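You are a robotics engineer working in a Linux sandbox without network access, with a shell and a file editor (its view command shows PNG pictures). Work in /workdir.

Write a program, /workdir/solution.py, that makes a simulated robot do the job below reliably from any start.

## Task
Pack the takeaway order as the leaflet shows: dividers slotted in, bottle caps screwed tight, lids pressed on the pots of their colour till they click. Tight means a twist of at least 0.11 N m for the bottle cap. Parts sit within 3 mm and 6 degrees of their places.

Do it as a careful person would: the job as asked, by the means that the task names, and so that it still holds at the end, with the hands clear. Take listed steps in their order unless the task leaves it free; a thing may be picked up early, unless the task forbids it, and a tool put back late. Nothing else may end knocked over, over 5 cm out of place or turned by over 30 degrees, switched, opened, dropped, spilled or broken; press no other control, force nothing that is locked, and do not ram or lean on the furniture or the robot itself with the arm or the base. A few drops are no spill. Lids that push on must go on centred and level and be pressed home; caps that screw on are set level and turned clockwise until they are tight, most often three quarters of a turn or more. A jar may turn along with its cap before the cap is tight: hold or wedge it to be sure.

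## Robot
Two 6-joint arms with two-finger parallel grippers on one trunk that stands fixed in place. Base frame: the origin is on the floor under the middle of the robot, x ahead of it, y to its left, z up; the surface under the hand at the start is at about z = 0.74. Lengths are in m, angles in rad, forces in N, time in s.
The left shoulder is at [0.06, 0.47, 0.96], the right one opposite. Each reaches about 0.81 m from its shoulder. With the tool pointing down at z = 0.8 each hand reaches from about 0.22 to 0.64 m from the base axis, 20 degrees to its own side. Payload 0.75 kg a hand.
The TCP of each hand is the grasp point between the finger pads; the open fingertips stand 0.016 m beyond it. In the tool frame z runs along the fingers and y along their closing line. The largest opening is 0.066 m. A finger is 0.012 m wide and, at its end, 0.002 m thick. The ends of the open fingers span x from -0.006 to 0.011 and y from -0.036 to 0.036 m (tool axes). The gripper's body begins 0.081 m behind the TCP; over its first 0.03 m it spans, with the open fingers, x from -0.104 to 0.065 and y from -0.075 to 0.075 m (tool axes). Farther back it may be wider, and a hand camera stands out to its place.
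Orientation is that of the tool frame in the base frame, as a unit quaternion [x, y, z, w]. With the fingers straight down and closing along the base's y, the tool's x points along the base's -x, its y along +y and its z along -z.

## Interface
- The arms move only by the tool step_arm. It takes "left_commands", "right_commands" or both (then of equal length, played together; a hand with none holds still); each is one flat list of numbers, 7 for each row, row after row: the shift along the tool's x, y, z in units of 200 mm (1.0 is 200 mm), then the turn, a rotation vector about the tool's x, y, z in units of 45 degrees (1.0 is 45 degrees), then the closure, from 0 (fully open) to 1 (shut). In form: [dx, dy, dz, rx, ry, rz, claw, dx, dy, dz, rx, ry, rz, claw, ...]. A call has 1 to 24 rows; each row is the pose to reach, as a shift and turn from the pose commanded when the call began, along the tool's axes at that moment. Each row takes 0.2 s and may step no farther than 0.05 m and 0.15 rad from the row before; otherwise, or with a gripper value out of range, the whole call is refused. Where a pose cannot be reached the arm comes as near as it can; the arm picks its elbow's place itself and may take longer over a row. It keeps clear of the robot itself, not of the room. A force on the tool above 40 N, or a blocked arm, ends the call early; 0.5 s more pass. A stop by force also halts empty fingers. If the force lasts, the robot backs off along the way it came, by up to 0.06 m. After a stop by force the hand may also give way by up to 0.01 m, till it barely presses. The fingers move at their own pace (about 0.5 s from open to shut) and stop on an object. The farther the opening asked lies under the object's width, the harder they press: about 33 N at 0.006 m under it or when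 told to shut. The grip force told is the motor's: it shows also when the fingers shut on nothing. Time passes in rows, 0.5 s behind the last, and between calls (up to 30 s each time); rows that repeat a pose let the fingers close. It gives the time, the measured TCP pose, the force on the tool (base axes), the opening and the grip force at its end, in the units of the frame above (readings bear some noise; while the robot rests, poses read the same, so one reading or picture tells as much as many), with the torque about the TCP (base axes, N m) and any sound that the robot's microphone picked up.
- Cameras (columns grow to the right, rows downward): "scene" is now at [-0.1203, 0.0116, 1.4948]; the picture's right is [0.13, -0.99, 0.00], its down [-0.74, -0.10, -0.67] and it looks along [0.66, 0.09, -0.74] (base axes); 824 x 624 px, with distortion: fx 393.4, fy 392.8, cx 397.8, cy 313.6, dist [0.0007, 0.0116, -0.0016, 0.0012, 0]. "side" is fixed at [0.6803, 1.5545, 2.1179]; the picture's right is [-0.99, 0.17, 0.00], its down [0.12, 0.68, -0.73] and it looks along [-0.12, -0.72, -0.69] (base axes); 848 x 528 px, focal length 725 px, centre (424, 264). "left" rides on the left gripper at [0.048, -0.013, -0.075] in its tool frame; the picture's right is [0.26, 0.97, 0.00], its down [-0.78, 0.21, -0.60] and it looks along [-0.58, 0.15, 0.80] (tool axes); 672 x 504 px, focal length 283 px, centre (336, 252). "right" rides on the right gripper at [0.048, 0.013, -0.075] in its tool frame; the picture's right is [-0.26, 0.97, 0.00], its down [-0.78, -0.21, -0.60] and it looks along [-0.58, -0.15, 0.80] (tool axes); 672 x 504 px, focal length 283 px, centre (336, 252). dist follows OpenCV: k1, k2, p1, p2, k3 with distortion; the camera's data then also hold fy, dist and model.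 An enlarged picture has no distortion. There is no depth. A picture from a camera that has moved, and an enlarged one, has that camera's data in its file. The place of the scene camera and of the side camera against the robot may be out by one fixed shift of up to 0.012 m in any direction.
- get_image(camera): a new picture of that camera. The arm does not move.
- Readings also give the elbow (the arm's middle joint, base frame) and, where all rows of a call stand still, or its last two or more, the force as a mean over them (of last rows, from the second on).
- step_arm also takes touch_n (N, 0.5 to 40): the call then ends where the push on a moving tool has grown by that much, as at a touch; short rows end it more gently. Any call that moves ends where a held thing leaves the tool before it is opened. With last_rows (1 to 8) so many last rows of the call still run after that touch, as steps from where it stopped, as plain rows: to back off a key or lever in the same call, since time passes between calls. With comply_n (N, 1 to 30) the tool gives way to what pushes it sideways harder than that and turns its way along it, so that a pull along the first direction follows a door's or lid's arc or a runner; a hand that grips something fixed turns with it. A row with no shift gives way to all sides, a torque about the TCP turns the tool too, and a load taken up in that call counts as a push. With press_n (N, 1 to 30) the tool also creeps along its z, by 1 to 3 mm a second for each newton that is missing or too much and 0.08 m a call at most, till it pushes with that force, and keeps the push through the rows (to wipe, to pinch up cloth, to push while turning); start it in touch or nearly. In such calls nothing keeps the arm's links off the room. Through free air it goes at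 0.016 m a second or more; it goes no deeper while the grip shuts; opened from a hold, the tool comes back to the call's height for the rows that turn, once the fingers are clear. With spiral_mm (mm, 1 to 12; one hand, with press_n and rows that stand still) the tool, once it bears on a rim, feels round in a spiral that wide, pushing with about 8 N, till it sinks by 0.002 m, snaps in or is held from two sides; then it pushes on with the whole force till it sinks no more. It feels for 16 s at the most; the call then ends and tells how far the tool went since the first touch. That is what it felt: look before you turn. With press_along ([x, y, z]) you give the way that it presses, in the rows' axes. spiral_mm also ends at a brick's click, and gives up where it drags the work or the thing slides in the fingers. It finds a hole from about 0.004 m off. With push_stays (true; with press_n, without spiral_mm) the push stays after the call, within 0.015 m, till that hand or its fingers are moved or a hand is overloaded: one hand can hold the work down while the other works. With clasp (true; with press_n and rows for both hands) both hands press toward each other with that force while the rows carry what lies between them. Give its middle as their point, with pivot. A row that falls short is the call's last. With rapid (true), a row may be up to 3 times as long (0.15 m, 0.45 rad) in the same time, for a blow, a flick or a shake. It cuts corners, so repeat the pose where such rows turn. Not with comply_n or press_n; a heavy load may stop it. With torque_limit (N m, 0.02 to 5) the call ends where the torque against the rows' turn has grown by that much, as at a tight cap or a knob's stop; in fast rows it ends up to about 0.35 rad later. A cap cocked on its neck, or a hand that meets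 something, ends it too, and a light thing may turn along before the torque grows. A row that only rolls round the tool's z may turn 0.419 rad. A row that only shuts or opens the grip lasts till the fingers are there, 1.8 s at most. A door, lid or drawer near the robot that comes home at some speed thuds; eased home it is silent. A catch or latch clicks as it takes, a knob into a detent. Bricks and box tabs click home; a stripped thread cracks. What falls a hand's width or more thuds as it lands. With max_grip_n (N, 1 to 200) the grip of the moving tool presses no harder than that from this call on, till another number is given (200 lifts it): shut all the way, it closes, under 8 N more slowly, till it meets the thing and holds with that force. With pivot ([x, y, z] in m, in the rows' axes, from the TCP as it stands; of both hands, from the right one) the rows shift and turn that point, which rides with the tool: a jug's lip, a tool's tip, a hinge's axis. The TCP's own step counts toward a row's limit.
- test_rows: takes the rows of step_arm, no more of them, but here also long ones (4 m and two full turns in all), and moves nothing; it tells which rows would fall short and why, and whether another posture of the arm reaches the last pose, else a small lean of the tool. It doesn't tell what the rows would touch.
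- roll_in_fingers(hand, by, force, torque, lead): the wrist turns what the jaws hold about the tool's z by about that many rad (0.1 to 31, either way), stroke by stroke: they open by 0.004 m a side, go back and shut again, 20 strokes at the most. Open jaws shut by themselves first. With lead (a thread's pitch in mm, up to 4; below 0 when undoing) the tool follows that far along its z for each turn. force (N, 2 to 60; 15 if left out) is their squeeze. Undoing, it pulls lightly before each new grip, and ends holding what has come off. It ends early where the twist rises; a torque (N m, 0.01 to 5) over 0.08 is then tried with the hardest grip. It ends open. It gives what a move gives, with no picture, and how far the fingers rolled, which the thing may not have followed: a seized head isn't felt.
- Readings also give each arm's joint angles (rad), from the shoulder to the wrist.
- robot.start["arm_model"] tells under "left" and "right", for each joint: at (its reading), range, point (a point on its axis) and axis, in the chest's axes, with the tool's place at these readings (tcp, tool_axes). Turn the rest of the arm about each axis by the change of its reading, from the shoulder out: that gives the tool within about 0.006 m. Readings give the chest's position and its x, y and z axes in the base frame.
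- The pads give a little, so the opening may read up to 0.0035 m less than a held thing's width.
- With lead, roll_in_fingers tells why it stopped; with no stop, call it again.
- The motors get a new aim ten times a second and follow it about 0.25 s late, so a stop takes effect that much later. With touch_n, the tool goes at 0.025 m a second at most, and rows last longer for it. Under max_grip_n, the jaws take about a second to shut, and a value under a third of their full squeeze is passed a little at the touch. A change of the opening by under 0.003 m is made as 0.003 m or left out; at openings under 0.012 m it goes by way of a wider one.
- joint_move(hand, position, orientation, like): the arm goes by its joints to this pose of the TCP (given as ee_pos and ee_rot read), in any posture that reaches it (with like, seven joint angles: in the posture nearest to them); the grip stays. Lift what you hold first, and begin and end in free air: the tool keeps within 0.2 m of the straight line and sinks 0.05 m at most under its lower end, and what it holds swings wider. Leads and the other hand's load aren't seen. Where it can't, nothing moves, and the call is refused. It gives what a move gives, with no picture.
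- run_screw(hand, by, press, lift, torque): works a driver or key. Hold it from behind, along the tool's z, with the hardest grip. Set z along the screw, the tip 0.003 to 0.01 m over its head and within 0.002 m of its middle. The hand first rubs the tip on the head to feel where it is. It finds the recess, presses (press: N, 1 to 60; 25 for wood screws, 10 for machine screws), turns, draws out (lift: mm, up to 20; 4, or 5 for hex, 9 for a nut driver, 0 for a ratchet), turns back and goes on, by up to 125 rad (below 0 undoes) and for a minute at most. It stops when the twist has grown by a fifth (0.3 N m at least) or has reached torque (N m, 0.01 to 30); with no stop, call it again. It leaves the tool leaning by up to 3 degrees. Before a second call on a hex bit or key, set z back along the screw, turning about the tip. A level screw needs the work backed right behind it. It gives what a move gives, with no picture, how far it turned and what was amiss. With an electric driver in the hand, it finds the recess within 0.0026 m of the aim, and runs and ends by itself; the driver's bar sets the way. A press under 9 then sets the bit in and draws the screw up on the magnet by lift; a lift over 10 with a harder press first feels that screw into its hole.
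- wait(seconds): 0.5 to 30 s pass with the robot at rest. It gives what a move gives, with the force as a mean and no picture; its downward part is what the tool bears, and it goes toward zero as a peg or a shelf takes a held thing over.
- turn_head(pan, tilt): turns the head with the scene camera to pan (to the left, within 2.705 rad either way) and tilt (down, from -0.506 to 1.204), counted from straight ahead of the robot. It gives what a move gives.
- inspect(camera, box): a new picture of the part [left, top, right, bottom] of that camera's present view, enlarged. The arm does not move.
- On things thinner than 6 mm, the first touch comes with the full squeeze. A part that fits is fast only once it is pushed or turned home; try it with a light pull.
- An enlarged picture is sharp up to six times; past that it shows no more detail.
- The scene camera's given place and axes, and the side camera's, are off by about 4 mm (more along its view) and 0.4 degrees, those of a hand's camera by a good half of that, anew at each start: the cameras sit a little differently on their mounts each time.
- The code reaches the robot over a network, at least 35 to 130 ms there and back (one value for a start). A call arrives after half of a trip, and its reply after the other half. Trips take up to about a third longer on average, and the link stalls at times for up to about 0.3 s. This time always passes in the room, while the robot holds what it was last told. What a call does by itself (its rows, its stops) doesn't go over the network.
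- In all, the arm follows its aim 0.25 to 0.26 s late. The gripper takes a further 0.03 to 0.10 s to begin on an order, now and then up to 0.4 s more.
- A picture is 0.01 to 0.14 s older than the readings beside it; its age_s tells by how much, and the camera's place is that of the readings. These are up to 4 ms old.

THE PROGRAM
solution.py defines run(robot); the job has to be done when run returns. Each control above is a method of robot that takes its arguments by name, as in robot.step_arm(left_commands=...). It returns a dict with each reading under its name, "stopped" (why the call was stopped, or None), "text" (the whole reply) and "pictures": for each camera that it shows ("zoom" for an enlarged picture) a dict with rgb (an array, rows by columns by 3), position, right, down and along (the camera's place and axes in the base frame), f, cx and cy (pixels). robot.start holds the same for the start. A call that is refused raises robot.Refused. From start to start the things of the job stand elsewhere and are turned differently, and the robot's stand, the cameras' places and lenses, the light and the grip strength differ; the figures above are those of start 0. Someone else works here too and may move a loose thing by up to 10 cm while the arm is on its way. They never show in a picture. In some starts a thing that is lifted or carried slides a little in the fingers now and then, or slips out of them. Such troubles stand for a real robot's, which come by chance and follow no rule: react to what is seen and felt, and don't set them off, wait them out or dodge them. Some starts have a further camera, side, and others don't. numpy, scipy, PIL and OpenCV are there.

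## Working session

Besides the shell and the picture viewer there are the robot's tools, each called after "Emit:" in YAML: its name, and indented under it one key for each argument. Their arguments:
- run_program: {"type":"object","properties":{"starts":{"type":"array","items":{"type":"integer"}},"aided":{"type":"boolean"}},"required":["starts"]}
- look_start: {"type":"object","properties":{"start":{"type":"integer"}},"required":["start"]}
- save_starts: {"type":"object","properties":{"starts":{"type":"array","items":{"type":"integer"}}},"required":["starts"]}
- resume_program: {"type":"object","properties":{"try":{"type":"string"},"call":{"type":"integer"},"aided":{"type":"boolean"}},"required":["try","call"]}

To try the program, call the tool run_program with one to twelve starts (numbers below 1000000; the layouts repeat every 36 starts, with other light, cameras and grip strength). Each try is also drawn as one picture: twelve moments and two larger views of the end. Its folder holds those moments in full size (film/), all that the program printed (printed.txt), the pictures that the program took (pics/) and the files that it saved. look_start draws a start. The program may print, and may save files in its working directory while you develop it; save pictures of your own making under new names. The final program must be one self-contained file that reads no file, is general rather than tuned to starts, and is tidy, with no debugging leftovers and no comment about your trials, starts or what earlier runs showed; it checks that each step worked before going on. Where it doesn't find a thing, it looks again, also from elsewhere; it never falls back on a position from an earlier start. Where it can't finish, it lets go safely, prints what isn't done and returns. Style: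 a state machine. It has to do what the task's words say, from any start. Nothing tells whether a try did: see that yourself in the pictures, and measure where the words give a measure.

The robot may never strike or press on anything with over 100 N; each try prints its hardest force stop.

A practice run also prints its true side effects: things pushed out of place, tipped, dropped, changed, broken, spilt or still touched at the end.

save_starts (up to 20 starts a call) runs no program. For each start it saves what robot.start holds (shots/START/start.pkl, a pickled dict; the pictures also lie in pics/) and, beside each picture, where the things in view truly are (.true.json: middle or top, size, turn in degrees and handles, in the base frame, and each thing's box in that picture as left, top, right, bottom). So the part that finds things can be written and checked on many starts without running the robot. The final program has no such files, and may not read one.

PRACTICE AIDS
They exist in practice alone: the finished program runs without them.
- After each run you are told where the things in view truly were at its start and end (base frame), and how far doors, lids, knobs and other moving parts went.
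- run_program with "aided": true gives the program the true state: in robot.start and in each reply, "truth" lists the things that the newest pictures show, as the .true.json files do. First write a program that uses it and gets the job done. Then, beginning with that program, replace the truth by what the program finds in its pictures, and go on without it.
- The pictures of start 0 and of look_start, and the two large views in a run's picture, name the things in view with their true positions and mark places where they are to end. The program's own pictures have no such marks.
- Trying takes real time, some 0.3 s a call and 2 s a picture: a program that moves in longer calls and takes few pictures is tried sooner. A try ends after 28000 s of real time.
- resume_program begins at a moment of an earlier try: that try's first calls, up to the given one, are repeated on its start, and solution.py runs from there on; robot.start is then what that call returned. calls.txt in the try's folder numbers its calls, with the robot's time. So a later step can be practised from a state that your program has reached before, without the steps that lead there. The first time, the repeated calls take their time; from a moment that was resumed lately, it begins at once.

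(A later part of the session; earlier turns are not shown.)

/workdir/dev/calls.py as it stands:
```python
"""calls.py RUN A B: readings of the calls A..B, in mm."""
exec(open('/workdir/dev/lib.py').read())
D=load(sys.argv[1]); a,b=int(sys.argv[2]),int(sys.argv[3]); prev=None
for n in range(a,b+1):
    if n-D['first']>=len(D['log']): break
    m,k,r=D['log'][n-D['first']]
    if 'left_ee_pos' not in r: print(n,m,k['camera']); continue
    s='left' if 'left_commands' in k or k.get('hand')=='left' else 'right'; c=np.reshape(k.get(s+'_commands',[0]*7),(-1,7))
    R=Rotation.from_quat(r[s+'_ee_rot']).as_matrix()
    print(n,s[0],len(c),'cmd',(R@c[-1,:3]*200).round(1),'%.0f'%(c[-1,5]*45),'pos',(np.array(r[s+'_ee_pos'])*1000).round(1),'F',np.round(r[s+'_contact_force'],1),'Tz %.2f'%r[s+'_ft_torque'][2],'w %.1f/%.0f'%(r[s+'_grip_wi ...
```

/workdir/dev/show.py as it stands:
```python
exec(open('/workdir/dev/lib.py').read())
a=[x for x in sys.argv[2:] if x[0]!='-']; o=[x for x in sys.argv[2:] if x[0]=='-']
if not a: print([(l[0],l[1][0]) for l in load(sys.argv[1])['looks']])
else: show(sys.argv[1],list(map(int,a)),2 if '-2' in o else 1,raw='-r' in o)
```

Emit:
run_program:
  starts: [0,1,7,9,13]
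  aided: true

```text
start 0: the program ran to its end; ended at 1329 s after 924 calls; force stops 0; side effects: none; picture: runs/021_start0/film.png
truly, at the start (base frame, m): takeaway carrier middle [0.432, 0.064, 0.757], turned -88.0 degrees; long divider middle [0.316, -0.237, 0.766], turned -90.0 degrees; short divider middle [0.236, -0.236, 0.766], turned -90.0 degrees; short divider middle [0.276, -0.236, 0.766], turned -90.0 degrees; ayran bottle middle [0.584, 0.324, 0.8], turned 28.0 degrees; ayran bottle middle [0.587, 0.215, 0.8], turned -137.0 degrees; ayran bottle middle [0.365, 0.361, 0.8], turned 178.0 degrees; relish pot middle [0.541, -0.413, 0.766], turned 166.0 degrees; mustard pot middle [0.306, 0.13, 0.766], turned 0.0 degrees; herb dip pot middle [0.61, 0.105, 0.766], turned 36.0 degrees; wrapped toast middle [0.494, 0.432, 0.78], turned 145.0 degrees; wrapped toast middle [0.347, 0.581, 0.78], turned -175.0 degrees; bottle cap middle [0.255, 0.269, 0.747], turned 109.0 degrees; bottle cap middle [0.482, 0.267, 0.747], turned -45.0 degrees; bottle cap middle [0.473, 0.523, 0.747], turned -158.0 degrees; red pot lid middle [0.607, -0.056, 0.745], turned 24.0 degrees
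truly, at the end (base frame, m): takeaway carrier middle [0.436, 0.064, 0.757], turned -89.0 degrees; long divider middle [0.436, 0.064, 0.762], turned -89.0 degrees; short divider middle [0.437, 0.031, 0.762], turned 1.0 degrees; short divider middle [0.435, 0.096, 0.762], turned 1.0 degrees; ayran bottle middle [0.469, 0.064, 0.803], turned -26.0 degrees; ayran bottle middle [0.472, 0.0, 0.803], turned 136.0 degrees; ayran bottle middle [0.467, 0.13, 0.803], turned 8.0 degrees; relish pot middle [0.402, 0.128, 0.769], turned -178.0 degrees; mustard pot middle [0.404, 0.062, 0.769], turned 8.0 degrees; herb dip pot middle [0.404, -0.001, 0.769], turned 28.0 degrees; wrapped toast middle [0.435, 0.18, 0.783], turned -179.0 degrees; wrapped toast middle [0.438, -0.054, 0.783], turned 1.0 degrees; bottle cap middle [0.467, 0.13, 0.859], turned 114.0 degrees; bottle cap middle [0.472, 0.0, 0.859], turned 90.0 degrees; bottle cap middle [0.469, 0.064, 0.859], turned -55.0 degrees; red pot lid middle [0.402, 0.128, 0.793], turned 31.0 degrees
The order is packed.
true lr0.0 sr0.7 sr0.7 tt1.4 tt1.0 be0.6 be0.8 be2.4 cp0.6/z-5 cp0.8/z-5 cp2.4/z-5 rt0.6 yt1.5 gt0.8 rd0.6
calls 924 clock 1325.5 done 17

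start 1: the program ran to its end; ended at 1506 s after 1068 calls; force stops 1, the hardest at 40 N; side effects: none; picture: runs/021_start1/film.png
truly, at the start (base frame, m): takeaway carrier middle [0.436, 0.111, 0.757], turned 68.0 degrees; long divider middle [0.457, -0.25, 0.766], turned -81.0 degrees; short divider middle [0.377, -0.262, 0.766], turned -81.0 degrees; short divider middle [0.417, -0.256, 0.766], turned -81.0 degrees; ayran bottle middle [0.646, 0.246, 0.8], turned 55.0 degrees; ayran bottle middle [0.685, 0.366, 0.8], turned -28.0 degrees; ayran bottle middle [0.571, 0.547, 0.8], turned -49.0 degrees; relish pot middle [0.648, -0.111, 0.766], turned 118.0 degrees; mustard pot middle [0.674, -0.354, 0.766], turned 179.0 degrees; herb dip pot middle [0.533, -0.097, 0.766], turned 132.0 degrees; wrapped toast middle [0.542, 0.39, 0.78], turned -94.0 degrees; wrapped toast middle [0.386, 0.367, 0.78], turned -8.0 degrees; bottle cap middle [0.475, 0.443, 0.747], turned 112.0 degrees; bottle cap middle [0.308, 0.442, 0.747], turned 19.0 degrees; bottle cap middle [0.372, 0.5, 0.747], turned -167.0 degrees; red pot lid middle [0.548, -0.265, 0.745], turned -163.0 degrees
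truly, at the end (base frame, m): takeaway carrier middle [0.432, 0.117, 0.757], turned 68.0 degrees; long divider middle [0.432, 0.117, 0.762], turned -112.0 degrees; short divider middle [0.444, 0.147, 0.762], turned 158.0 degrees; short divider middle [0.419, 0.087, 0.762], turned 158.0 degrees; ayran bottle middle [0.488, 0.167, 0.803], turned -102.0 degrees; ayran bottle middle [0.461, 0.106, 0.803], turned -128.0 degrees; ayran bottle middle [0.437, 0.046, 0.803], turned 142.0 degrees; relish pot middle [0.427, 0.19, 0.769], turned 58.0 degrees; mustard pot middle [0.402, 0.131, 0.769], turned -145.0 degrees; herb dip pot middle [0.377, 0.068, 0.769], turned 136.0 degrees; wrapped toast middle [0.475, 0.226, 0.783], turned -22.0 degrees; wrapped toast middle [0.389, 0.009, 0.783], turned -22.0 degrees; bottle cap middle [0.437, 0.046, 0.859], turned 169.0 degrees; bottle cap middle [0.488, 0.167, 0.859], turned 67.0 degrees; bottle cap middle [0.461, 0.106, 0.859], turned -41.0 degrees; red pot lid middle [0.31, -0.077, 0.745], turned -126.0 degrees
set: stopped in row 2 (left hand): the force on the tool passed its limit at 40 N (the readings are from after the stop); the commanded pose is now the measured one
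approach: the yellow pot is not where it was
approach: the green pot is not where it was
approach: the green pot is not where it was
search: the carrier is nowhere to be seen
search: the carrier is nowhere to be seen
search: the carrier is nowhere to be seen
approach: the green pot is not where it was
choose: no hand can get at the green pot
true lr0.0 sr0.2 sr0.8 tt1.0 tt1.0 be2.4 be1.6 be1.6 cp2.4/z-5 cp1.6/z-5 cp1.6/z-5 rt1.0 yt1.8 gt1.0 rd290.7/z-48
calls 1068 clock 1506.1 done 15

start 7: the program ran to its end; ended at 1389 s after 1027 calls; force stops 0; side effects: none; picture: runs/021_start7/film.png
truly, at the start (base frame, m): takeaway carrier middle [0.437, 0.035, 0.757], turned -90.0 degrees; long divider middle [0.316, -0.291, 0.766], turned -90.0 degrees; short divider middle [0.236, -0.291, 0.766], turned -90.0 degrees; short divider middle [0.276, -0.291, 0.766], turned -90.0 degrees; ayran bottle middle [0.584, 0.165, 0.8], turned -63.0 degrees; ayran bottle middle [0.551, 0.529, 0.8], turned -47.0 degrees; ayran bottle middle [0.398, 0.462, 0.8], turned 155.0 degrees; relish pot middle [0.488, -0.356, 0.766], turned -1.0 degrees; mustard pot middle [0.589, -0.434, 0.766], turned -18.0 degrees; herb dip pot middle [0.553, -0.1, 0.766], turned 77.0 degrees; wrapped toast middle [0.456, 0.261, 0.78], turned 9.0 degrees; wrapped toast middle [0.686, 0.302, 0.78], turned -125.0 degrees; bottle cap middle [0.296, 0.178, 0.747], turned -139.0 degrees; bottle cap middle [0.367, 0.362, 0.747], turned -90.0 degrees; bottle cap middle [0.519, 0.43, 0.747], turned -113.0 degrees; red pot lid middle [0.465, -0.162, 0.745], turned -3.0 degrees
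truly, at the end (base frame, m): takeaway carrier middle [0.434, 0.035, 0.757], turned -91.0 degrees; long divider middle [0.433, 0.035, 0.762], turned -91.0 degrees; short divider middle [0.433, 0.003, 0.762], turned 2.0 degrees; short divider middle [0.434, 0.067, 0.762], turned -1.0 degrees; ayran bottle middle [0.465, -0.03, 0.803], turned -148.0 degrees; ayran bottle middle [0.469, 0.098, 0.803], turned 166.0 degrees; ayran bottle middle [0.465, 0.032, 0.803], turned 49.0 degrees; relish pot middle [0.403, 0.102, 0.769], turned -3.0 degrees; mustard pot middle [0.401, 0.036, 0.769], turned 24.0 degrees; herb dip pot middle [0.398, -0.028, 0.769], turned 3.0 degrees; wrapped toast middle [0.431, -0.081, 0.783], turned 179.0 degrees; wrapped toast middle [0.437, 0.153, 0.783], turned 179.0 degrees; bottle cap middle [0.465, 0.032, 0.859], turned -51.0 degrees; bottle cap middle [0.469, 0.098, 0.859], turned -22.0 degrees; bottle cap middle [0.465, -0.03, 0.859], turned -6.0 degrees; red pot lid middle [0.403, 0.102, 0.793], turned -9.0 degrees
The order is packed.
true lr1.0 sr0.8 sr0.7/y3 tt1.4 tt1.4 be2.0 be2.9 be0.7 cp2.0/z-5 cp2.9/z-5 cp0.7/z-5 rt1.5 yt0.7 gt2.8 rd1.5
calls 1027 clock 1386.4 done 17

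start 9: the program ran to its end; ended at 1277 s after 962 calls; force stops 0; side effects: none; picture: runs/021_start9/film.png
truly, at the start (base frame, m): takeaway carrier middle [0.456, 0.255, 0.757], turned -177.0 degrees; long divider middle [0.339, -0.097, 0.766], turned -91.0 degrees; short divider middle [0.259, -0.096, 0.766], turned -91.0 degrees; short divider middle [0.299, -0.097, 0.766], turned -91.0 degrees; ayran bottle middle [0.564, 0.077, 0.8], turned 3.0 degrees; ayran bottle middle [0.506, 0.448, 0.8], turned -164.0 degrees; ayran bottle middle [0.557, 0.643, 0.8], turned 52.0 degrees; relish pot middle [0.505, -0.323, 0.766], turned -10.0 degrees; mustard pot middle [0.678, -0.203, 0.766], turned 85.0 degrees; herb dip pot middle [0.572, -0.012, 0.766], turned -116.0 degrees; wrapped toast middle [0.329, 0.496, 0.78], turned 53.0 degrees; wrapped toast middle [0.329, 0.594, 0.78], turned 170.0 degrees; bottle cap middle [0.236, 0.275, 0.747], turned -171.0 degrees; bottle cap middle [0.393, 0.681, 0.747], turned 63.0 degrees; bottle cap middle [0.282, 0.707, 0.747], turned 55.0 degrees; red pot lid middle [0.418, -0.023, 0.745], turned 155.0 degrees
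truly, at the end (base frame, m): takeaway carrier middle [0.456, 0.259, 0.757], turned -178.0 degrees; long divider middle [0.456, 0.259, 0.762], turned 2.0 degrees; short divider middle [0.423, 0.258, 0.762], turned -88.0 degrees; short divider middle [0.489, 0.26, 0.762], turned -85.0 degrees; ayran bottle middle [0.393, 0.223, 0.803], turned -139.0 degrees; ayran bottle middle [0.459, 0.227, 0.803], turned 77.0 degrees; ayran bottle middle [0.522, 0.23, 0.803], turned -66.0 degrees; relish pot middle [0.524, 0.29, 0.769], turned 66.0 degrees; mustard pot middle [0.454, 0.292, 0.769], turned 143.0 degrees; herb dip pot middle [0.39, 0.288, 0.769], turned 137.0 degrees; wrapped toast middle [0.339, 0.254, 0.783], turned -87.0 degrees; wrapped toast middle [0.573, 0.263, 0.783], turned 92.0 degrees; bottle cap middle [0.522, 0.23, 0.859], turned 55.0 degrees; bottle cap middle [0.393, 0.223, 0.859], turned 25.0 degrees; bottle cap middle [0.459, 0.227, 0.859], turned 51.0 degrees; red pot lid middle [0.524, 0.29, 0.793], turned 179.0 degrees
set: the carrier is not where it was
approach: the red pot is not where it was
approach: the red pot is not where it was
approach: the red pot is not where it was
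approach: the red pot is not where it was
check: the red pot does not show where it was left
approach: the red pot is not where it was
grip: the red pot is not where it was
check: the red pot does not show where it was left
true lr0.0/t2 sr0.5/y3 sr0.5 tt0.1 tt0.9 be1.2 be1.9 be1.5 cp1.2/z-5 cp1.9/z-5 cp1.5/z-5 rt5.6 yt1.0 gt1.2 rd5.6
calls 962 clock 1275.4 done 14

start 13: the program ran to its end; ended at 1178 s after 858 calls; force stops 0; side effects: none; picture: runs/021_start13/film.png
truly, at the start (base frame, m): takeaway carrier middle [0.433, 0.106, 0.757], turned -90.0 degrees; long divider middle [0.34, -0.225, 0.766], turned -82.0 degrees; short divider middle [0.261, -0.236, 0.766], turned -82.0 degrees; short divider middle [0.301, -0.231, 0.766], turned -82.0 degrees; ayran bottle middle [0.589, 0.468, 0.8], turned -84.0 degrees; ayran bottle middle [0.364, 0.436, 0.8], turned -140.0 degrees; ayran bottle middle [0.627, 0.29, 0.8], turned 142.0 degrees; relish pot middle [0.429, -0.184, 0.766], turned -176.0 degrees; mustard pot middle [0.565, -0.15, 0.766], turned 165.0 degrees; herb dip pot middle [0.523, -0.258, 0.766], turned -52.0 degrees; wrapped toast middle [0.516, 0.316, 0.78], turned -20.0 degrees; wrapped toast middle [0.301, 0.291, 0.78], turned 10.0 degrees; bottle cap middle [0.252, 0.131, 0.747], turned -133.0 degrees; bottle cap middle [0.274, 0.436, 0.747], turned 0.0 degrees; bottle cap middle [0.433, 0.552, 0.747], turned -89.0 degrees; red pot lid middle [0.557, -0.035, 0.745], turned 42.0 degrees
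truly, at the end (base frame, m): takeaway carrier middle [0.434, 0.105, 0.757], turned -91.0 degrees; long divider middle [0.434, 0.105, 0.762], turned 89.0 degrees; short divider middle [0.434, 0.072, 0.762], turned -1.0 degrees; short divider middle [0.435, 0.138, 0.762], turned -1.0 degrees; ayran bottle middle [0.467, 0.039, 0.803], turned 174.0 degrees; ayran bottle middle [0.466, 0.105, 0.803], turned 86.0 degrees; ayran bottle middle [0.468, 0.17, 0.803], turned -56.0 degrees; relish pot middle [0.404, 0.171, 0.769], turned -88.0 degrees; mustard pot middle [0.402, 0.106, 0.769], turned 179.0 degrees; herb dip pot middle [0.4, 0.041, 0.769], turned 22.0 degrees; wrapped toast middle [0.431, -0.012, 0.783], turned -1.0 degrees; wrapped toast middle [0.436, 0.222, 0.783], turned -1.0 degrees; bottle cap middle [0.468, 0.17, 0.859], turned -103.0 degrees; bottle cap middle [0.466, 0.105, 0.859], turned 68.0 degrees; bottle cap middle [0.467, 0.039, 0.859], turned -18.0 degrees; red pot lid middle [0.404, 0.171, 0.793], turned 20.0 degrees
approach: the green pot is not where it was
The order is packed.
true lr0.0 sr0.7 sr0.8 tt0.0 tt1.0 be0.7 be0.8 be1.7 cp0.7/z-5 cp0.8/z-5 cp1.7/z-5 rt1.4 yt0.7 gt0.6 rd1.4
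calls 858 clock 1175.2 done 17
```

View /workdir/runs/021_start0/film.png

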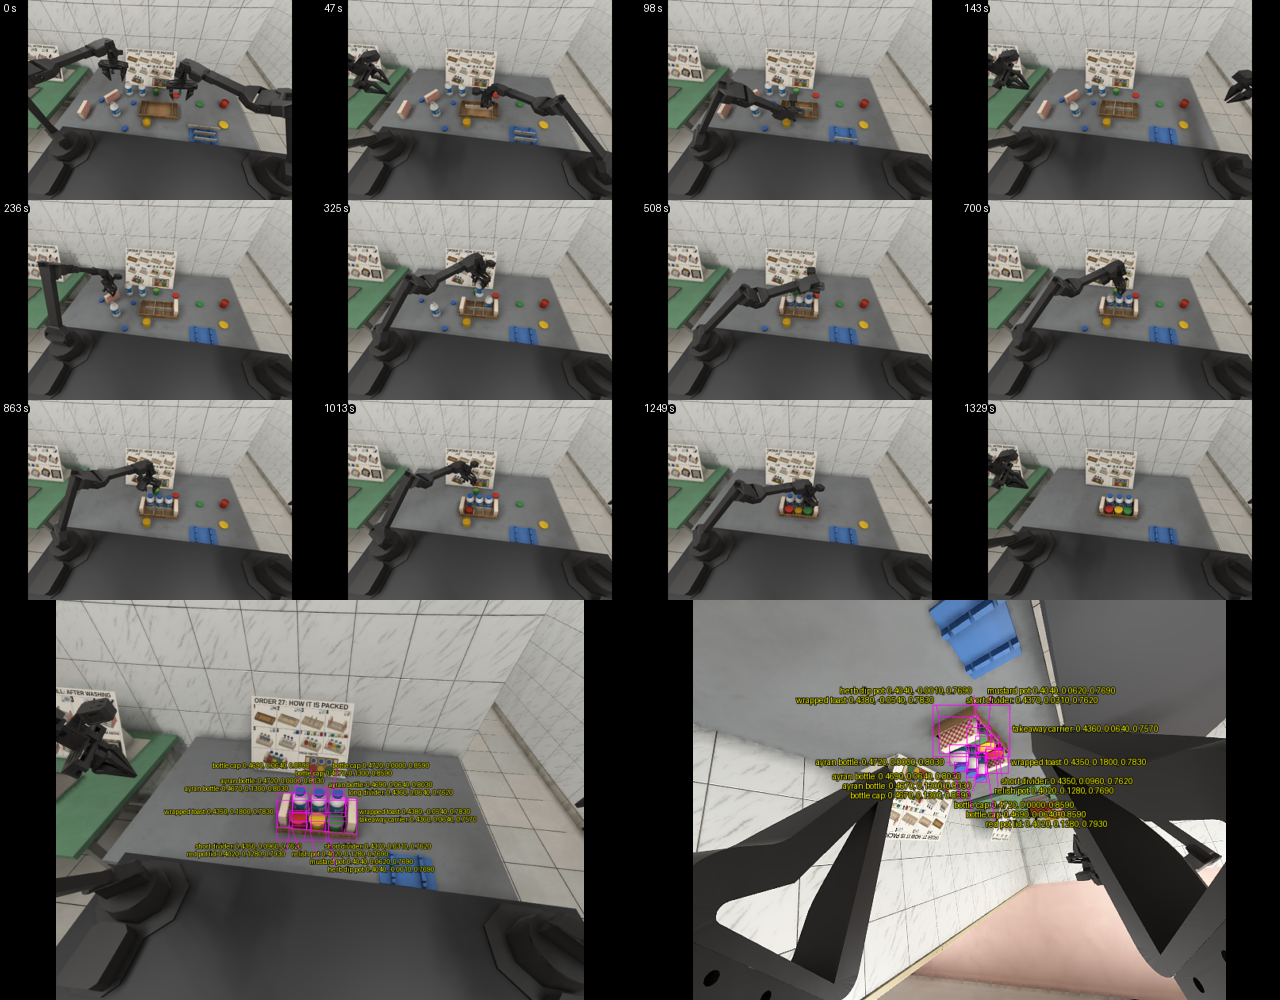

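```bash
cd /workdir && grep -v -E "APPROACH|RELEASE|GRIP|CARRY| SET" runs/021_start0/notes.txt | cut -c1-120
```

```text
   9   11.3 SURVEY
   9   11.3 ARRANGE
   9   11.3 CHOOSE long divider BRING right span 0 cost 2.7 lean 22 off -16 
  34   52.3 CHECK long divider err [-0.  -0.4  0.3 -0.3 -0.2 -0. ] fit 105/113
  34   52.3 CHOOSE short divider BRING left span 0 cost 6.3 lean 43 off -30 
  66   99.3 CHECK short divider err [ 0.1 -0.1  0.5  0.1  0.   0.3] fit 67/72
  66   99.3 CHOOSE short divider BRING right span 0 cost 2.1 lean 22 off 16 
  93  135.8 CHECK short divider err [-0.3  0.   0.2  0.1 -0.2  0. ] fit 87/93
  93  135.8 CHOOSE toast BRING left span 0 cost 3.9 lean 29 off 24 
 126  186.2 CHECK toast err [ 2.1 -1.1 -0.2 -0.3  0.3  0.2] fit 129/130
 126  186.2 CHOOSE toast NUDGE right span 0 cost 0.4 lean 0 off 0 
 143  214.5 CHECK toast err [-0.5 -0.6  0.2 -0.3  0.7  0. ] fit 112/121
 143  214.5 CHOOSE toast BRING left span 0 cost 0.2 lean 0 off 0 
 176  259.2 CHECK toast err [ 1.  -2.6  0.2 -0.9  0.2  0.3] fit 122/130
 176  259.2 CHOOSE toast NUDGE left span 0 cost 0.2 lean 0 off 0 
 191  273.9 CHECK toast err [ 0.9 -0.8 -0.1 -0.4 -0.4  0.2] fit 124/130
 191  273.9 CHOOSE bottle BRING left span 0 cost 0.7 lean 15 off 0 
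 218  304.6 CHECK bottle err [ 0.6 -0.1 -0.1 -0.1  0.1 -0. ] fit 140/160
 218  304.6 CHOOSE bottle BRING left span 0 cost 0.1 lean 8 off 0 
 247  339.7 CHECK bottle err [ 0.1  0.4  0.1 -0.   0.   0. ] fit 153/179
 247  339.7 CHOOSE bottle BRING left span 0 cost 0.0 lean 0 off 0 
 272  371.7 CHECK bottle err [ 0.6  0.4  0.3 -0.   0.  -0. ] fit 119/146
 272  371.7 CHOOSE cap BRING left span 0 cost 1.3 lean 22 off 0 
 291  396.0 CHECK cap err [-0.3  0.   0.2 -0.2  1.3 -0.1] fit 86/96
 291  396.0 CHOOSE cap SCREW right span 120 cost 4.0 lean 29 off 0 
 308  429.9 SCREW cap err [   0.2   -0.    -0.     0.3    0.3 -150. ] fit 80/106
 311  431.9 CHECK cap err [   0.     0.2   -0.6    0.8   -0.3 -150.1] fit 87/104
 311  431.9 CHOOSE cap SCREW right span 128 cost 3.9 lean 29 off 0 
 328  458.7 SCREW cap err [   0.2   -0.1   -0.9   -0.     0.2 -157.4] fit 88/108
 331  461.0 CHECK cap err [   0.6   -0.3   -1.5   -0.9    1.4 -157.4] fit 79/92
 331  461.0 CHOOSE cap SCREW left span 120 cost 4.0 lean 29 off 0 
 347  495.5 SCREW cap err [ -0.1   0.2  -1.8  -0.7   0.3 -52.5] fit 80/98
 350  497.8 CHECK cap err [  0.1   0.4  -2.6  -0.8  -0.3 -52.3] fit 92/95
 350  497.8 CHOOSE cap SCREW left span 120 cost 4.0 lean 29 off 0 
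 371  527.3 SCREW cap err [ -0.    0.1  -3.1  -0.1  -0.3 -52.3] fit 90/99
 374  529.7 CHECK cap err [  0.    0.2  -3.8   0.1  -0.2 -52.2] fit 94/96
 374  529.7 CHOOSE cap SCREW left span 120 cost 4.0 lean 29 off 0 
 392  560.1 SCREW cap err [ -0.    0.1  -4.1   0.    0.1 -52.4] fit 95/98
 395  562.5 CHECK cap err [  0.1   0.2  -4.5   0.3  -0.3 -52.2] fit 88/95
 395  562.5 CHOOSE cap SCREW right span 120 cost 4.0 lean 29 off 0 
 419  597.8 SCREW cap err [   0.1   -0.1   -4.9   -0.6   -0.1 -150.2] fit 83/107
 422  600.1 CHECK cap err [  -0.    -0.1   -4.8   -1.    -0.  -150.1] fit 87/107
 422  600.1 CHOOSE bottle NUDGE left span 0 cost 1.0 lean 22 off 0 
 443  628.6 CHECK bottle err [ 1.3  1.4  0.4 -0.  -0.1  0. ] fit 48/72
 443  628.6 CHOOSE cap BRING left span 0 cost 0.3 lean 8 off 0 
 464  657.7 CHECK cap err [-0.1  0.1  0.6 -0.3  1.1 -0. ] fit 79/89
 464  657.7 CHOOSE cap SCREW left span 180 cost 2.3 lean 8 off 0 
 480  682.9 SCREW cap err [  0.2  -0.1  -0.   -0.    0.5 -97.6] fit 82/98
 483  685.2 CHECK cap err [  0.3   0.1  -0.4  -0.2   0.6 -97.6] fit 83/90
 483  685.2 CHOOSE cap SCREW left span 315 cost 1.9 lean 0 off 0 
 509  730.9 SCREW cap err [   0.1    0.    -1.3    0.4   -0.1 -165. ] fit 92/97
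 512  733.2 CHECK cap err [   0.    -0.    -2.3    0.1    0.4 -165. ] fit 79/85
 512  733.2 CHOOSE cap SCREW left span 188 cost 2.2 lean 8 off 0 
 541  776.5 SCREW cap err [ -0.1  -0.   -3.7  -0.7   0.2 -97.4] fit 91/99
 544  778.8 CHECK cap err [  0.    0.1  -4.3   0.3   0.3 -97.3] fit 86/93
 544  778.8 CHOOSE bottle NUDGE left span 0 cost 0.1 lean 8 off 0 
 565  797.0 CHECK bottle err [ 0.1  0.3  0.3  0.  -0.1  0. ] fit 64/87
 565  797.0 CHOOSE cap BRING left span 0 cost 0.4 lean 0 off 0 
 584  821.5 CHECK cap err [0.1 0.1 0.4 0.6 0.6 0.1] fit 81/90
 584  821.5 CHOOSE cap SCREW left span 322 cost 1.4 lean 0 off 0 
 609  861.0 SCREW cap err [  -0.1    0.1    0.1   -0.2   -0.2 -157.4] fit 83/95
 612  863.2 CHECK cap err [  -0.1   -0.    -0.9   -0.6   -0.1 -157.5] fit 82/88
 612  863.2 CHOOSE cap SCREW left span 322 cost 1.4 lean 0 off 0 
 642  916.8 SCREW cap err [  -0.1    0.1   -1.5   -0.9    0.1 -157.4] fit 79/90
 645  919.1 CHECK cap err [  -0.2    0.    -2.7   -1.3    0.4 -157.4] fit 80/89
 645  919.1 CHOOSE cap SCREW left span 322 cost 1.4 lean 0 off 0 
 665  953.8 SCREW cap err [  -0.2    0.1   -3.6   -1.9    0.5 -157.5] fit 84/96
 668  956.1 CHECK cap err [  -0.1    0.1   -3.9   -1.8    1.3 -157.5] fit 80/89
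 668  956.1 CHOOSE red pot BRING right span 0 cost 4.4 lean 36 off 0 
 692  996.5 CHECK red pot err [-0.1  0.3 -0.   0.2 -0.1  0.1] fit 66/88
 692  996.5 CHOOSE green pot BRING left span 0 cost 2.9 lean 22 off 0 
 733 1052.1 CHECK green pot err [ 0.3  0.2 -0.1  0.1 -0.4  0.2] fit 81/118
 733 1052.1 CHOOSE yellow pot BRING left span 0 cost 1.7 lean 15 off 0 
 756 1079.8 CHECK yellow pot err [-0.4  0.1  0.2 -0.   0.6 -0. ] fit 98/130
 756 1079.8 CHOOSE bottle NUDGE right span 0 cost 1.0 lean 22 off 0 
 788 1120.1 CHECK bottle err [ 1.2 -1.5  0.5  0.2  0.4 -0.2] fit 38/57
 788 1120.1 CHOOSE red lid BRING right span 0 cost 5.5 lean 36 off 0 
 809 1146.3 CHECK red lid err [-0.   0.   1.4  0.1  0.1  0.1] fit 83/93
 809 1146.3 CHOOSE red lid PRESS left span 0 cost 5.6 lean 0 off 0 
 825 1175.3 PRESS red lid err [ -0.1   0.1   1.3  -0.2   0.  112.5] fit 91/98
 828 1177.4 CHECK red lid err [ -0.1  -0.    0.4  -0.6  -0.3 112.5] fit 86/96
 828 1177.4 CHOOSE green lid BRING right span 0 cost 3.4 lean 8 off 0 
 855 1218.6 CHECK green lid err [ 0.3 -0.2  1.1 -1.4  0.4  0.1] fit 130/130
 855 1218.6 CHOOSE green lid PRESS left span 0 cost 6.5 lean 8 off 0 
 870 1246.8 PRESS green lid err [  -0.4    0.2    1.4    1.3    0.4 -172.6] fit 84/94
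 873 1248.9 CHECK green lid err [  -0.4    0.2    0.4    1.8   -0.4 -172.5] fit 74/88
 873 1248.9 CHOOSE yellow lid BRING right span 0 cost 3.3 lean 22 off 0 
 895 1284.8 CHECK yellow lid err [-0.7 -0.5  1.6  1.1 -0.2 -0. ] fit 89/100
 895 1284.8 CHOOSE yellow lid PRESS left span 0 cost 5.2 lean 0 off 0 
 912 1314.1 PRESS yellow lid err [-0.3 -0.1  1.4  0.6  0.8 97.4] fit 82/92
 915 1316.2 CHECK yellow lid err [-0.4  0.3  0.3  0.1  0.7 97.4] fit 82/91
 915 1316.2 CHOOSE yellow lid PRESS left span 0 cost 5.2 lean 0 off 0 
 921 1325.5 REVIEW yellow lid  fit 52/65
 921 1325.5 CHOOSE yellow lid PRESS left span 0 cost 5.2 lean 0 off 0 
 921 1325.5 REPORT yellow lid  fit 52/65
```

```bash
cd /workdir && grep -n -B7 -A4 TROUBLE runs/021_start1/notes.txt | cut -c1-110 | head -90; python3 dev/show.py 021_start1 | tr -d "'" | tail -c 1500
```

```text
11-  38   57.0 APPROACH short divider  fit 78/82
12-  44   62.2 GRIP short divider open 2.0 inhand [-0.7  0.1  0.7  0.5 -0.3  0.1] fit 52/56
13-  50   74.0 CARRY short divider err [-0.8 -1.8  0.4 -0.6  0.3  0.1] fit 101/105
14-  50   74.0 CHOOSE short divider BRING left span 0 cost 3.6 lean 8 off 40 
15-  55   84.9 APPROACH short divider  fit 53/71
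16-  64  100.1 GRIP short divider open 2.0 inhand [-0.6 -0.   0.8 -0.2 -0.8 -0.1] fit 39/43
17-  71  108.1 CARRY short divider err [-0.5 -0.6 46.2  0.   0.9 -0. ] fit 40/42
18:  83  119.8 TROUBLE
19-  83  119.8 SET short divider err [ 5.1 -1.3 44.6 -0.9 -3.  -0. ] fit 40/44
20-  84  120.6 RECOVER short divider  fit 40/44
21-  92  125.9 SURVEY short divider 
22-  92  125.9 ARRANGE short divider 
--
149- 676  919.8 APPROACH green pot  fit 126/130
150- 682  924.9 GRIP green pot open 51.3 inhand [-1.2 -0.1 -0.7 -0.   0.4 -0. ] fit 127/130
151- 686  930.1 CARRY green pot err [ 0.7 -0.6  9.3 -0.3 -0.1 -0.3] fit 120/130
152- 688  931.9 SET green pot err [ 0.9 -0.7 -0.2  0.  -0.  -0.2] fit 120/130
153- 690  934.4 RELEASE green pot  fit 120/130
154- 691  934.4 CHECK green pot err [ 0.6 -0.6  0.1 -0.   0.4 -0.1] fit 130/130
155- 691  934.4 CHOOSE yellow pot BRING right span 0 cost 5.0 lean 36 off 0 
156: 694  941.6 TROUBLE
157- 694  941.6 APPROACH yellow pot 
158- 696  943.6 RECOVER yellow pot 
159- 703  948.9 SURVEY yellow pot  fit 44/44
160- 703  948.9 ARRANGE yellow pot  fit 44/44
--
169- 735 1003.1 APPROACH green pot  fit 130/130
170- 741 1008.2 GRIP green pot open 51.0 inhand [-0.1 -0.1  1.5 -0.1 -0.   0. ] fit 93/130
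171- 745 1014.7 CARRY green pot err [ 1.3  0.5 48.7 -0.2 -0.5  0.1] fit 108/130
172- 760 1029.1 SET green pot err [ 2.1  0.3  1.   0.1 -0.5  0. ] fit 108/130
173- 762 1031.6 RELEASE green pot  fit 108/130
174- 763 1031.6 CHECK green pot err [ 1.9  0.   0.1  0.3  0.3 -0. ] fit 74/130
175- 763 1031.6 CHOOSE green pot NUDGE left span 0 cost 5.7 lean 22 off 0 
176: 768 1038.1 TROUBLE
177- 768 1038.1 APPROACH green pot  fit 71/130
178- 770 1040.7 RECOVER green pot  fit 71/130
179- 778 1047.5 SURVEY green pot 
180- 778 1047.5 ARRANGE green pot 
--
213- 884 1196.0 CHECK green lid err [-0.2 -0.1  1.5  0.8  0.4  0. ] fit 81/98
214- 884 1196.0 CHOOSE green lid PRESS left span 0 cost 5.3 lean 8 off 0 
215- 889 1202.8 APPROACH green lid  fit 91/102
216- 898 1212.2 PRESS green lid err [ -0.2  -0.    1.4   0.7  -0.1 -30.1] fit 91/102
217- 900 1214.1 RELEASE green lid  fit 91/102
218- 901 1214.1 CHECK green lid err [ -2.   -0.3   0.1   0.5  -0.5 -30. ] fit 80/100
219- 901 1214.1 CHOOSE green pot NUDGE left span 0 cost 3.9 lean 29 off 0 
220: 903 1217.9 TROUBLE
221- 903 1217.9 APPROACH green pot  fit 0/21
222- 905 1220.4 RECOVER green pot  fit 0/21
223- 916 1227.3 SURVEY green pot 
224: 942 1289.0 TROUBLE
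225- 942 1289.0 SEARCH green pot 
226- 942 1289.0 RECOVER green pot 
227- 948 1289.0 SURVEY green pot  fit 0/16
228: 974 1347.5 TROUBLE
229- 974 1347.5 SEARCH green pot 
230- 974 1347.5 RECOVER green pot 
231- 980 1347.5 SURVEY green pot  fit 0/16
232:1006 1406.8 TROUBLE
233-1006 1406.8 SEARCH green pot 
234-1006 1406.8 RECOVER green pot 
235-1012 1406.8 SURVEY green pot  fit 0/16
236-1025 1446.8 SEARCH green pot 
237-1025 1446.8 ARRANGE green pot 
238-1025 1446.8 CHOOSE green pot BRING left span 0 cost 14.6 lean 29 off 0 
239:1027 1455.2 TROUBLE
240-1027 1455.2 APPROACH green pot 
241-1029 1457.5 RECOVER green pot 
242-1039 1462.9 SURVEY green pot 
243-1065 1506.1 SEARCH green pot 
244-1065 1506.1 ARRANGE green pot 
245:1065 1506.1 TROUBLE
246-1065 1506.1 CHOOSE
, s), (776, s), (777, l), (778, r), (780, l), (782, l), (784, l), (788, l), (791, l), (793, l), (800, l), (806, r), (808, r), (812, r), (814, r), (816, r), (821, r), (824, r), (826, r), (830, r), (832, r), (834, r), (845, r), (850, l), (852, l), (864, l), (867, l), (869, l), (871, l), (875, l), (878, l), (880, l), (884, l), (887, l), (889, l), (901, l), (903, l), (908, s), (909, s), (910, s), (911, s), (912, l), (913, r), (914, s), (915, l), (916, r), (918, l), (919, s), (921, l), (922, s), (924, l), (925, s), (927, l), (928, s), (931, r), (932, s), (934, r), (935, s), (937, r), (938, s), (940, r), (941, s), (943, s), (944, s), (945, s), (946, s), (947, l), (948, r), (950, l), (951, s), (953, l), (954, s), (956, l), (957, s), (959, l), (960, s), (963, r), (964, s), (966, r), (967, s), (969, r), (970, s), (972, r), (973, s), (975, s), (976, s), (977, s), (978, s), (979, l), (980, r), (982, l), (983, s), (985, l), (986, s), (988, l), (989, s), (991, l), (992, s), (995, r), (996, s), (998, r), (999, s), (1001, r),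 (1002, s), (1004, r), (1005, s), (1007, s), (1008, s), (1009, s), (1010, s), (1011, l), (1012, r), (1014, l), (1015, s), (1017, l), (1018, s), (1020, l), (1021, s), (1023, l), (1024, s), (1027, l), (1031, s), (1032, s), (1033, s), (1034, s), (1035, l), (1036, r), (1037, s), (1038, l), (1039, r), (1041, l), (1042, s), (1044, l), (1045, s), (1047, l), (1048, s), (1050, l), (1051, s), (1054, r), (1055, s), (1057, r), (1058, s), (1060, r), (1061, s), (1063, r), (1064, s)]
```

```bash
cd /workdir && python3 dev/calls.py 021_start1 64 84 | cut -c1-150; python3 dev/show.py 021_start1 694 768 903 908 909 914
```

```text
64 get_image left
65 l 24 cmd [  27.4 -153.7  -58.7] 109 pos [486.1 114.9 851.4] F [-16.5  12.5   0.3] Tz 0.07 w 2.0/28   
66 l 2 cmd [ 3.9  2.4 -5.3] 2 pos [489.6 116.4 846.3] F [-13.3   9.3   1.6] Tz 0.04 w 2.0/28   
67 get_image left
68 l 2 cmd [ -1.9   0.5 -22.4] -0 pos [489.1 117.4 824.9] F [-9.   6.6  0.7] Tz 0.00 w 2.0/28   
69 inspect scene
70 inspect right
71 get_image left
72 l 5 cmd [ 3.9 -0.6  0.9] 0 pos [491.5 117.7 813. ] F [ 19.  -13.9   0. ] Tz 0.05 w 2.0/28   
73 l 1 cmd [ -7.1  -0.6 -22.9] 0 pos [491.4 117.7 809.8] F [12.5 -9.  10.5] Tz 0.01 w 2.0/28   
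74 l 1 cmd [ 0.   1.2 -2.2] 0 pos [491.8 117.4 808.4] F [12.2 -9.  12.1] Tz 0.03 w 2.0/28   
75 l 1 cmd [-2.8 -0.  -1.4] -0 pos [490.6 117.7 808.5] F [ 1.2 -0.5 10.4] Tz 0.03 w 2.0/28   
76 l 1 cmd [ 0.3  1.2 -1.6] 0 pos [489.3 118.5 807.7] F [-14.1  11.1   9.5] Tz 0.05 w 2.0/28   
77 l 1 cmd [ 0.7 -0.7 -1.3] 0 pos [490.1 117.6 807.2] F [ 6.5 -4.  13.1] Tz 0.02 w 2.0/28   
78 l 5 cmd [ -0.1   0.  -13.1] -0 pos [491.3 116.3 805.9] F [ 3.8 -2.2 25.2] Tz -0.04 w 2.0/28   
79 l 2 cmd [ 4.1 -3.2 46.3] -0 pos [485.8 120.  810.9] F [-1.3  0.2 -0.6] Tz 0.04 w 2.0/28   
80 inspect scene
81 inspect right
82 get_image left
83 l 2 cmd [ -5.8   4.7 -33.6] -1 pos [493.2 116.7 823.6] F [ 2.4 -2.3  2.3] Tz 0.00 w 2.0/28 stopped in row 2 (left hand): the force on the tool pass
84 l 1 cmd [-0. -0.  0.] 0 pos [490.6 118.2 817. ] F [ 24.3 -18.2  -0.7] Tz 0.01 w 2.0/28   {'stops so far': '1, the hardest at 40 N'}
694  missing []
768 carr:19/21 rack:26/35 lonr:9/16 shor:69/80 bote:33/39 bote:19/33 yelt:50/54 gret:71/130 redd:29/30 yeld:21/23 toat:53/55 capp:46/51 missing []
903 carr:17/19 rack:32/47 shor:51/61 bote:26/39 bote:20/41 gret:0/21 redd:34/34 yeld:39/39 gred:85/101 toat:54/54 capp:31/33 capp:50/51 missing []
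908 carr:80/94 rack:77/78 shor:25/28 shor:12/17 bote:24/33 bote:20/31 bote:27/42 redt:18/19 redd:30/30 yeld:19/20 gred:17/19 toat:23/24 toat:32/32 capp:24/24 capp:24/24 capp:24/24 missing []
909 carr:89/93 rack:49/72 shor:27/29 shor:17/18 bote:37/51 bote:30/42 bote:41/56 redt:43/45 redd:66/70 yeld:39/45 gred:40/42 toat:54/55 toat:69/73 capp:43/43 capp:44/44 capp:42/42 missing []
914 carr:87/91 shor:26/29 shor:15/18 bote:44/62 bote:38/49 bote:50/68 redt:76/81 yelt:14/19 gret:0/15 redd:124/130 yeld:79/90 gred:79/84 toat:52/52 toat:76/79 capp:87/87 capp:87/90 capp:61/61 missing []
```

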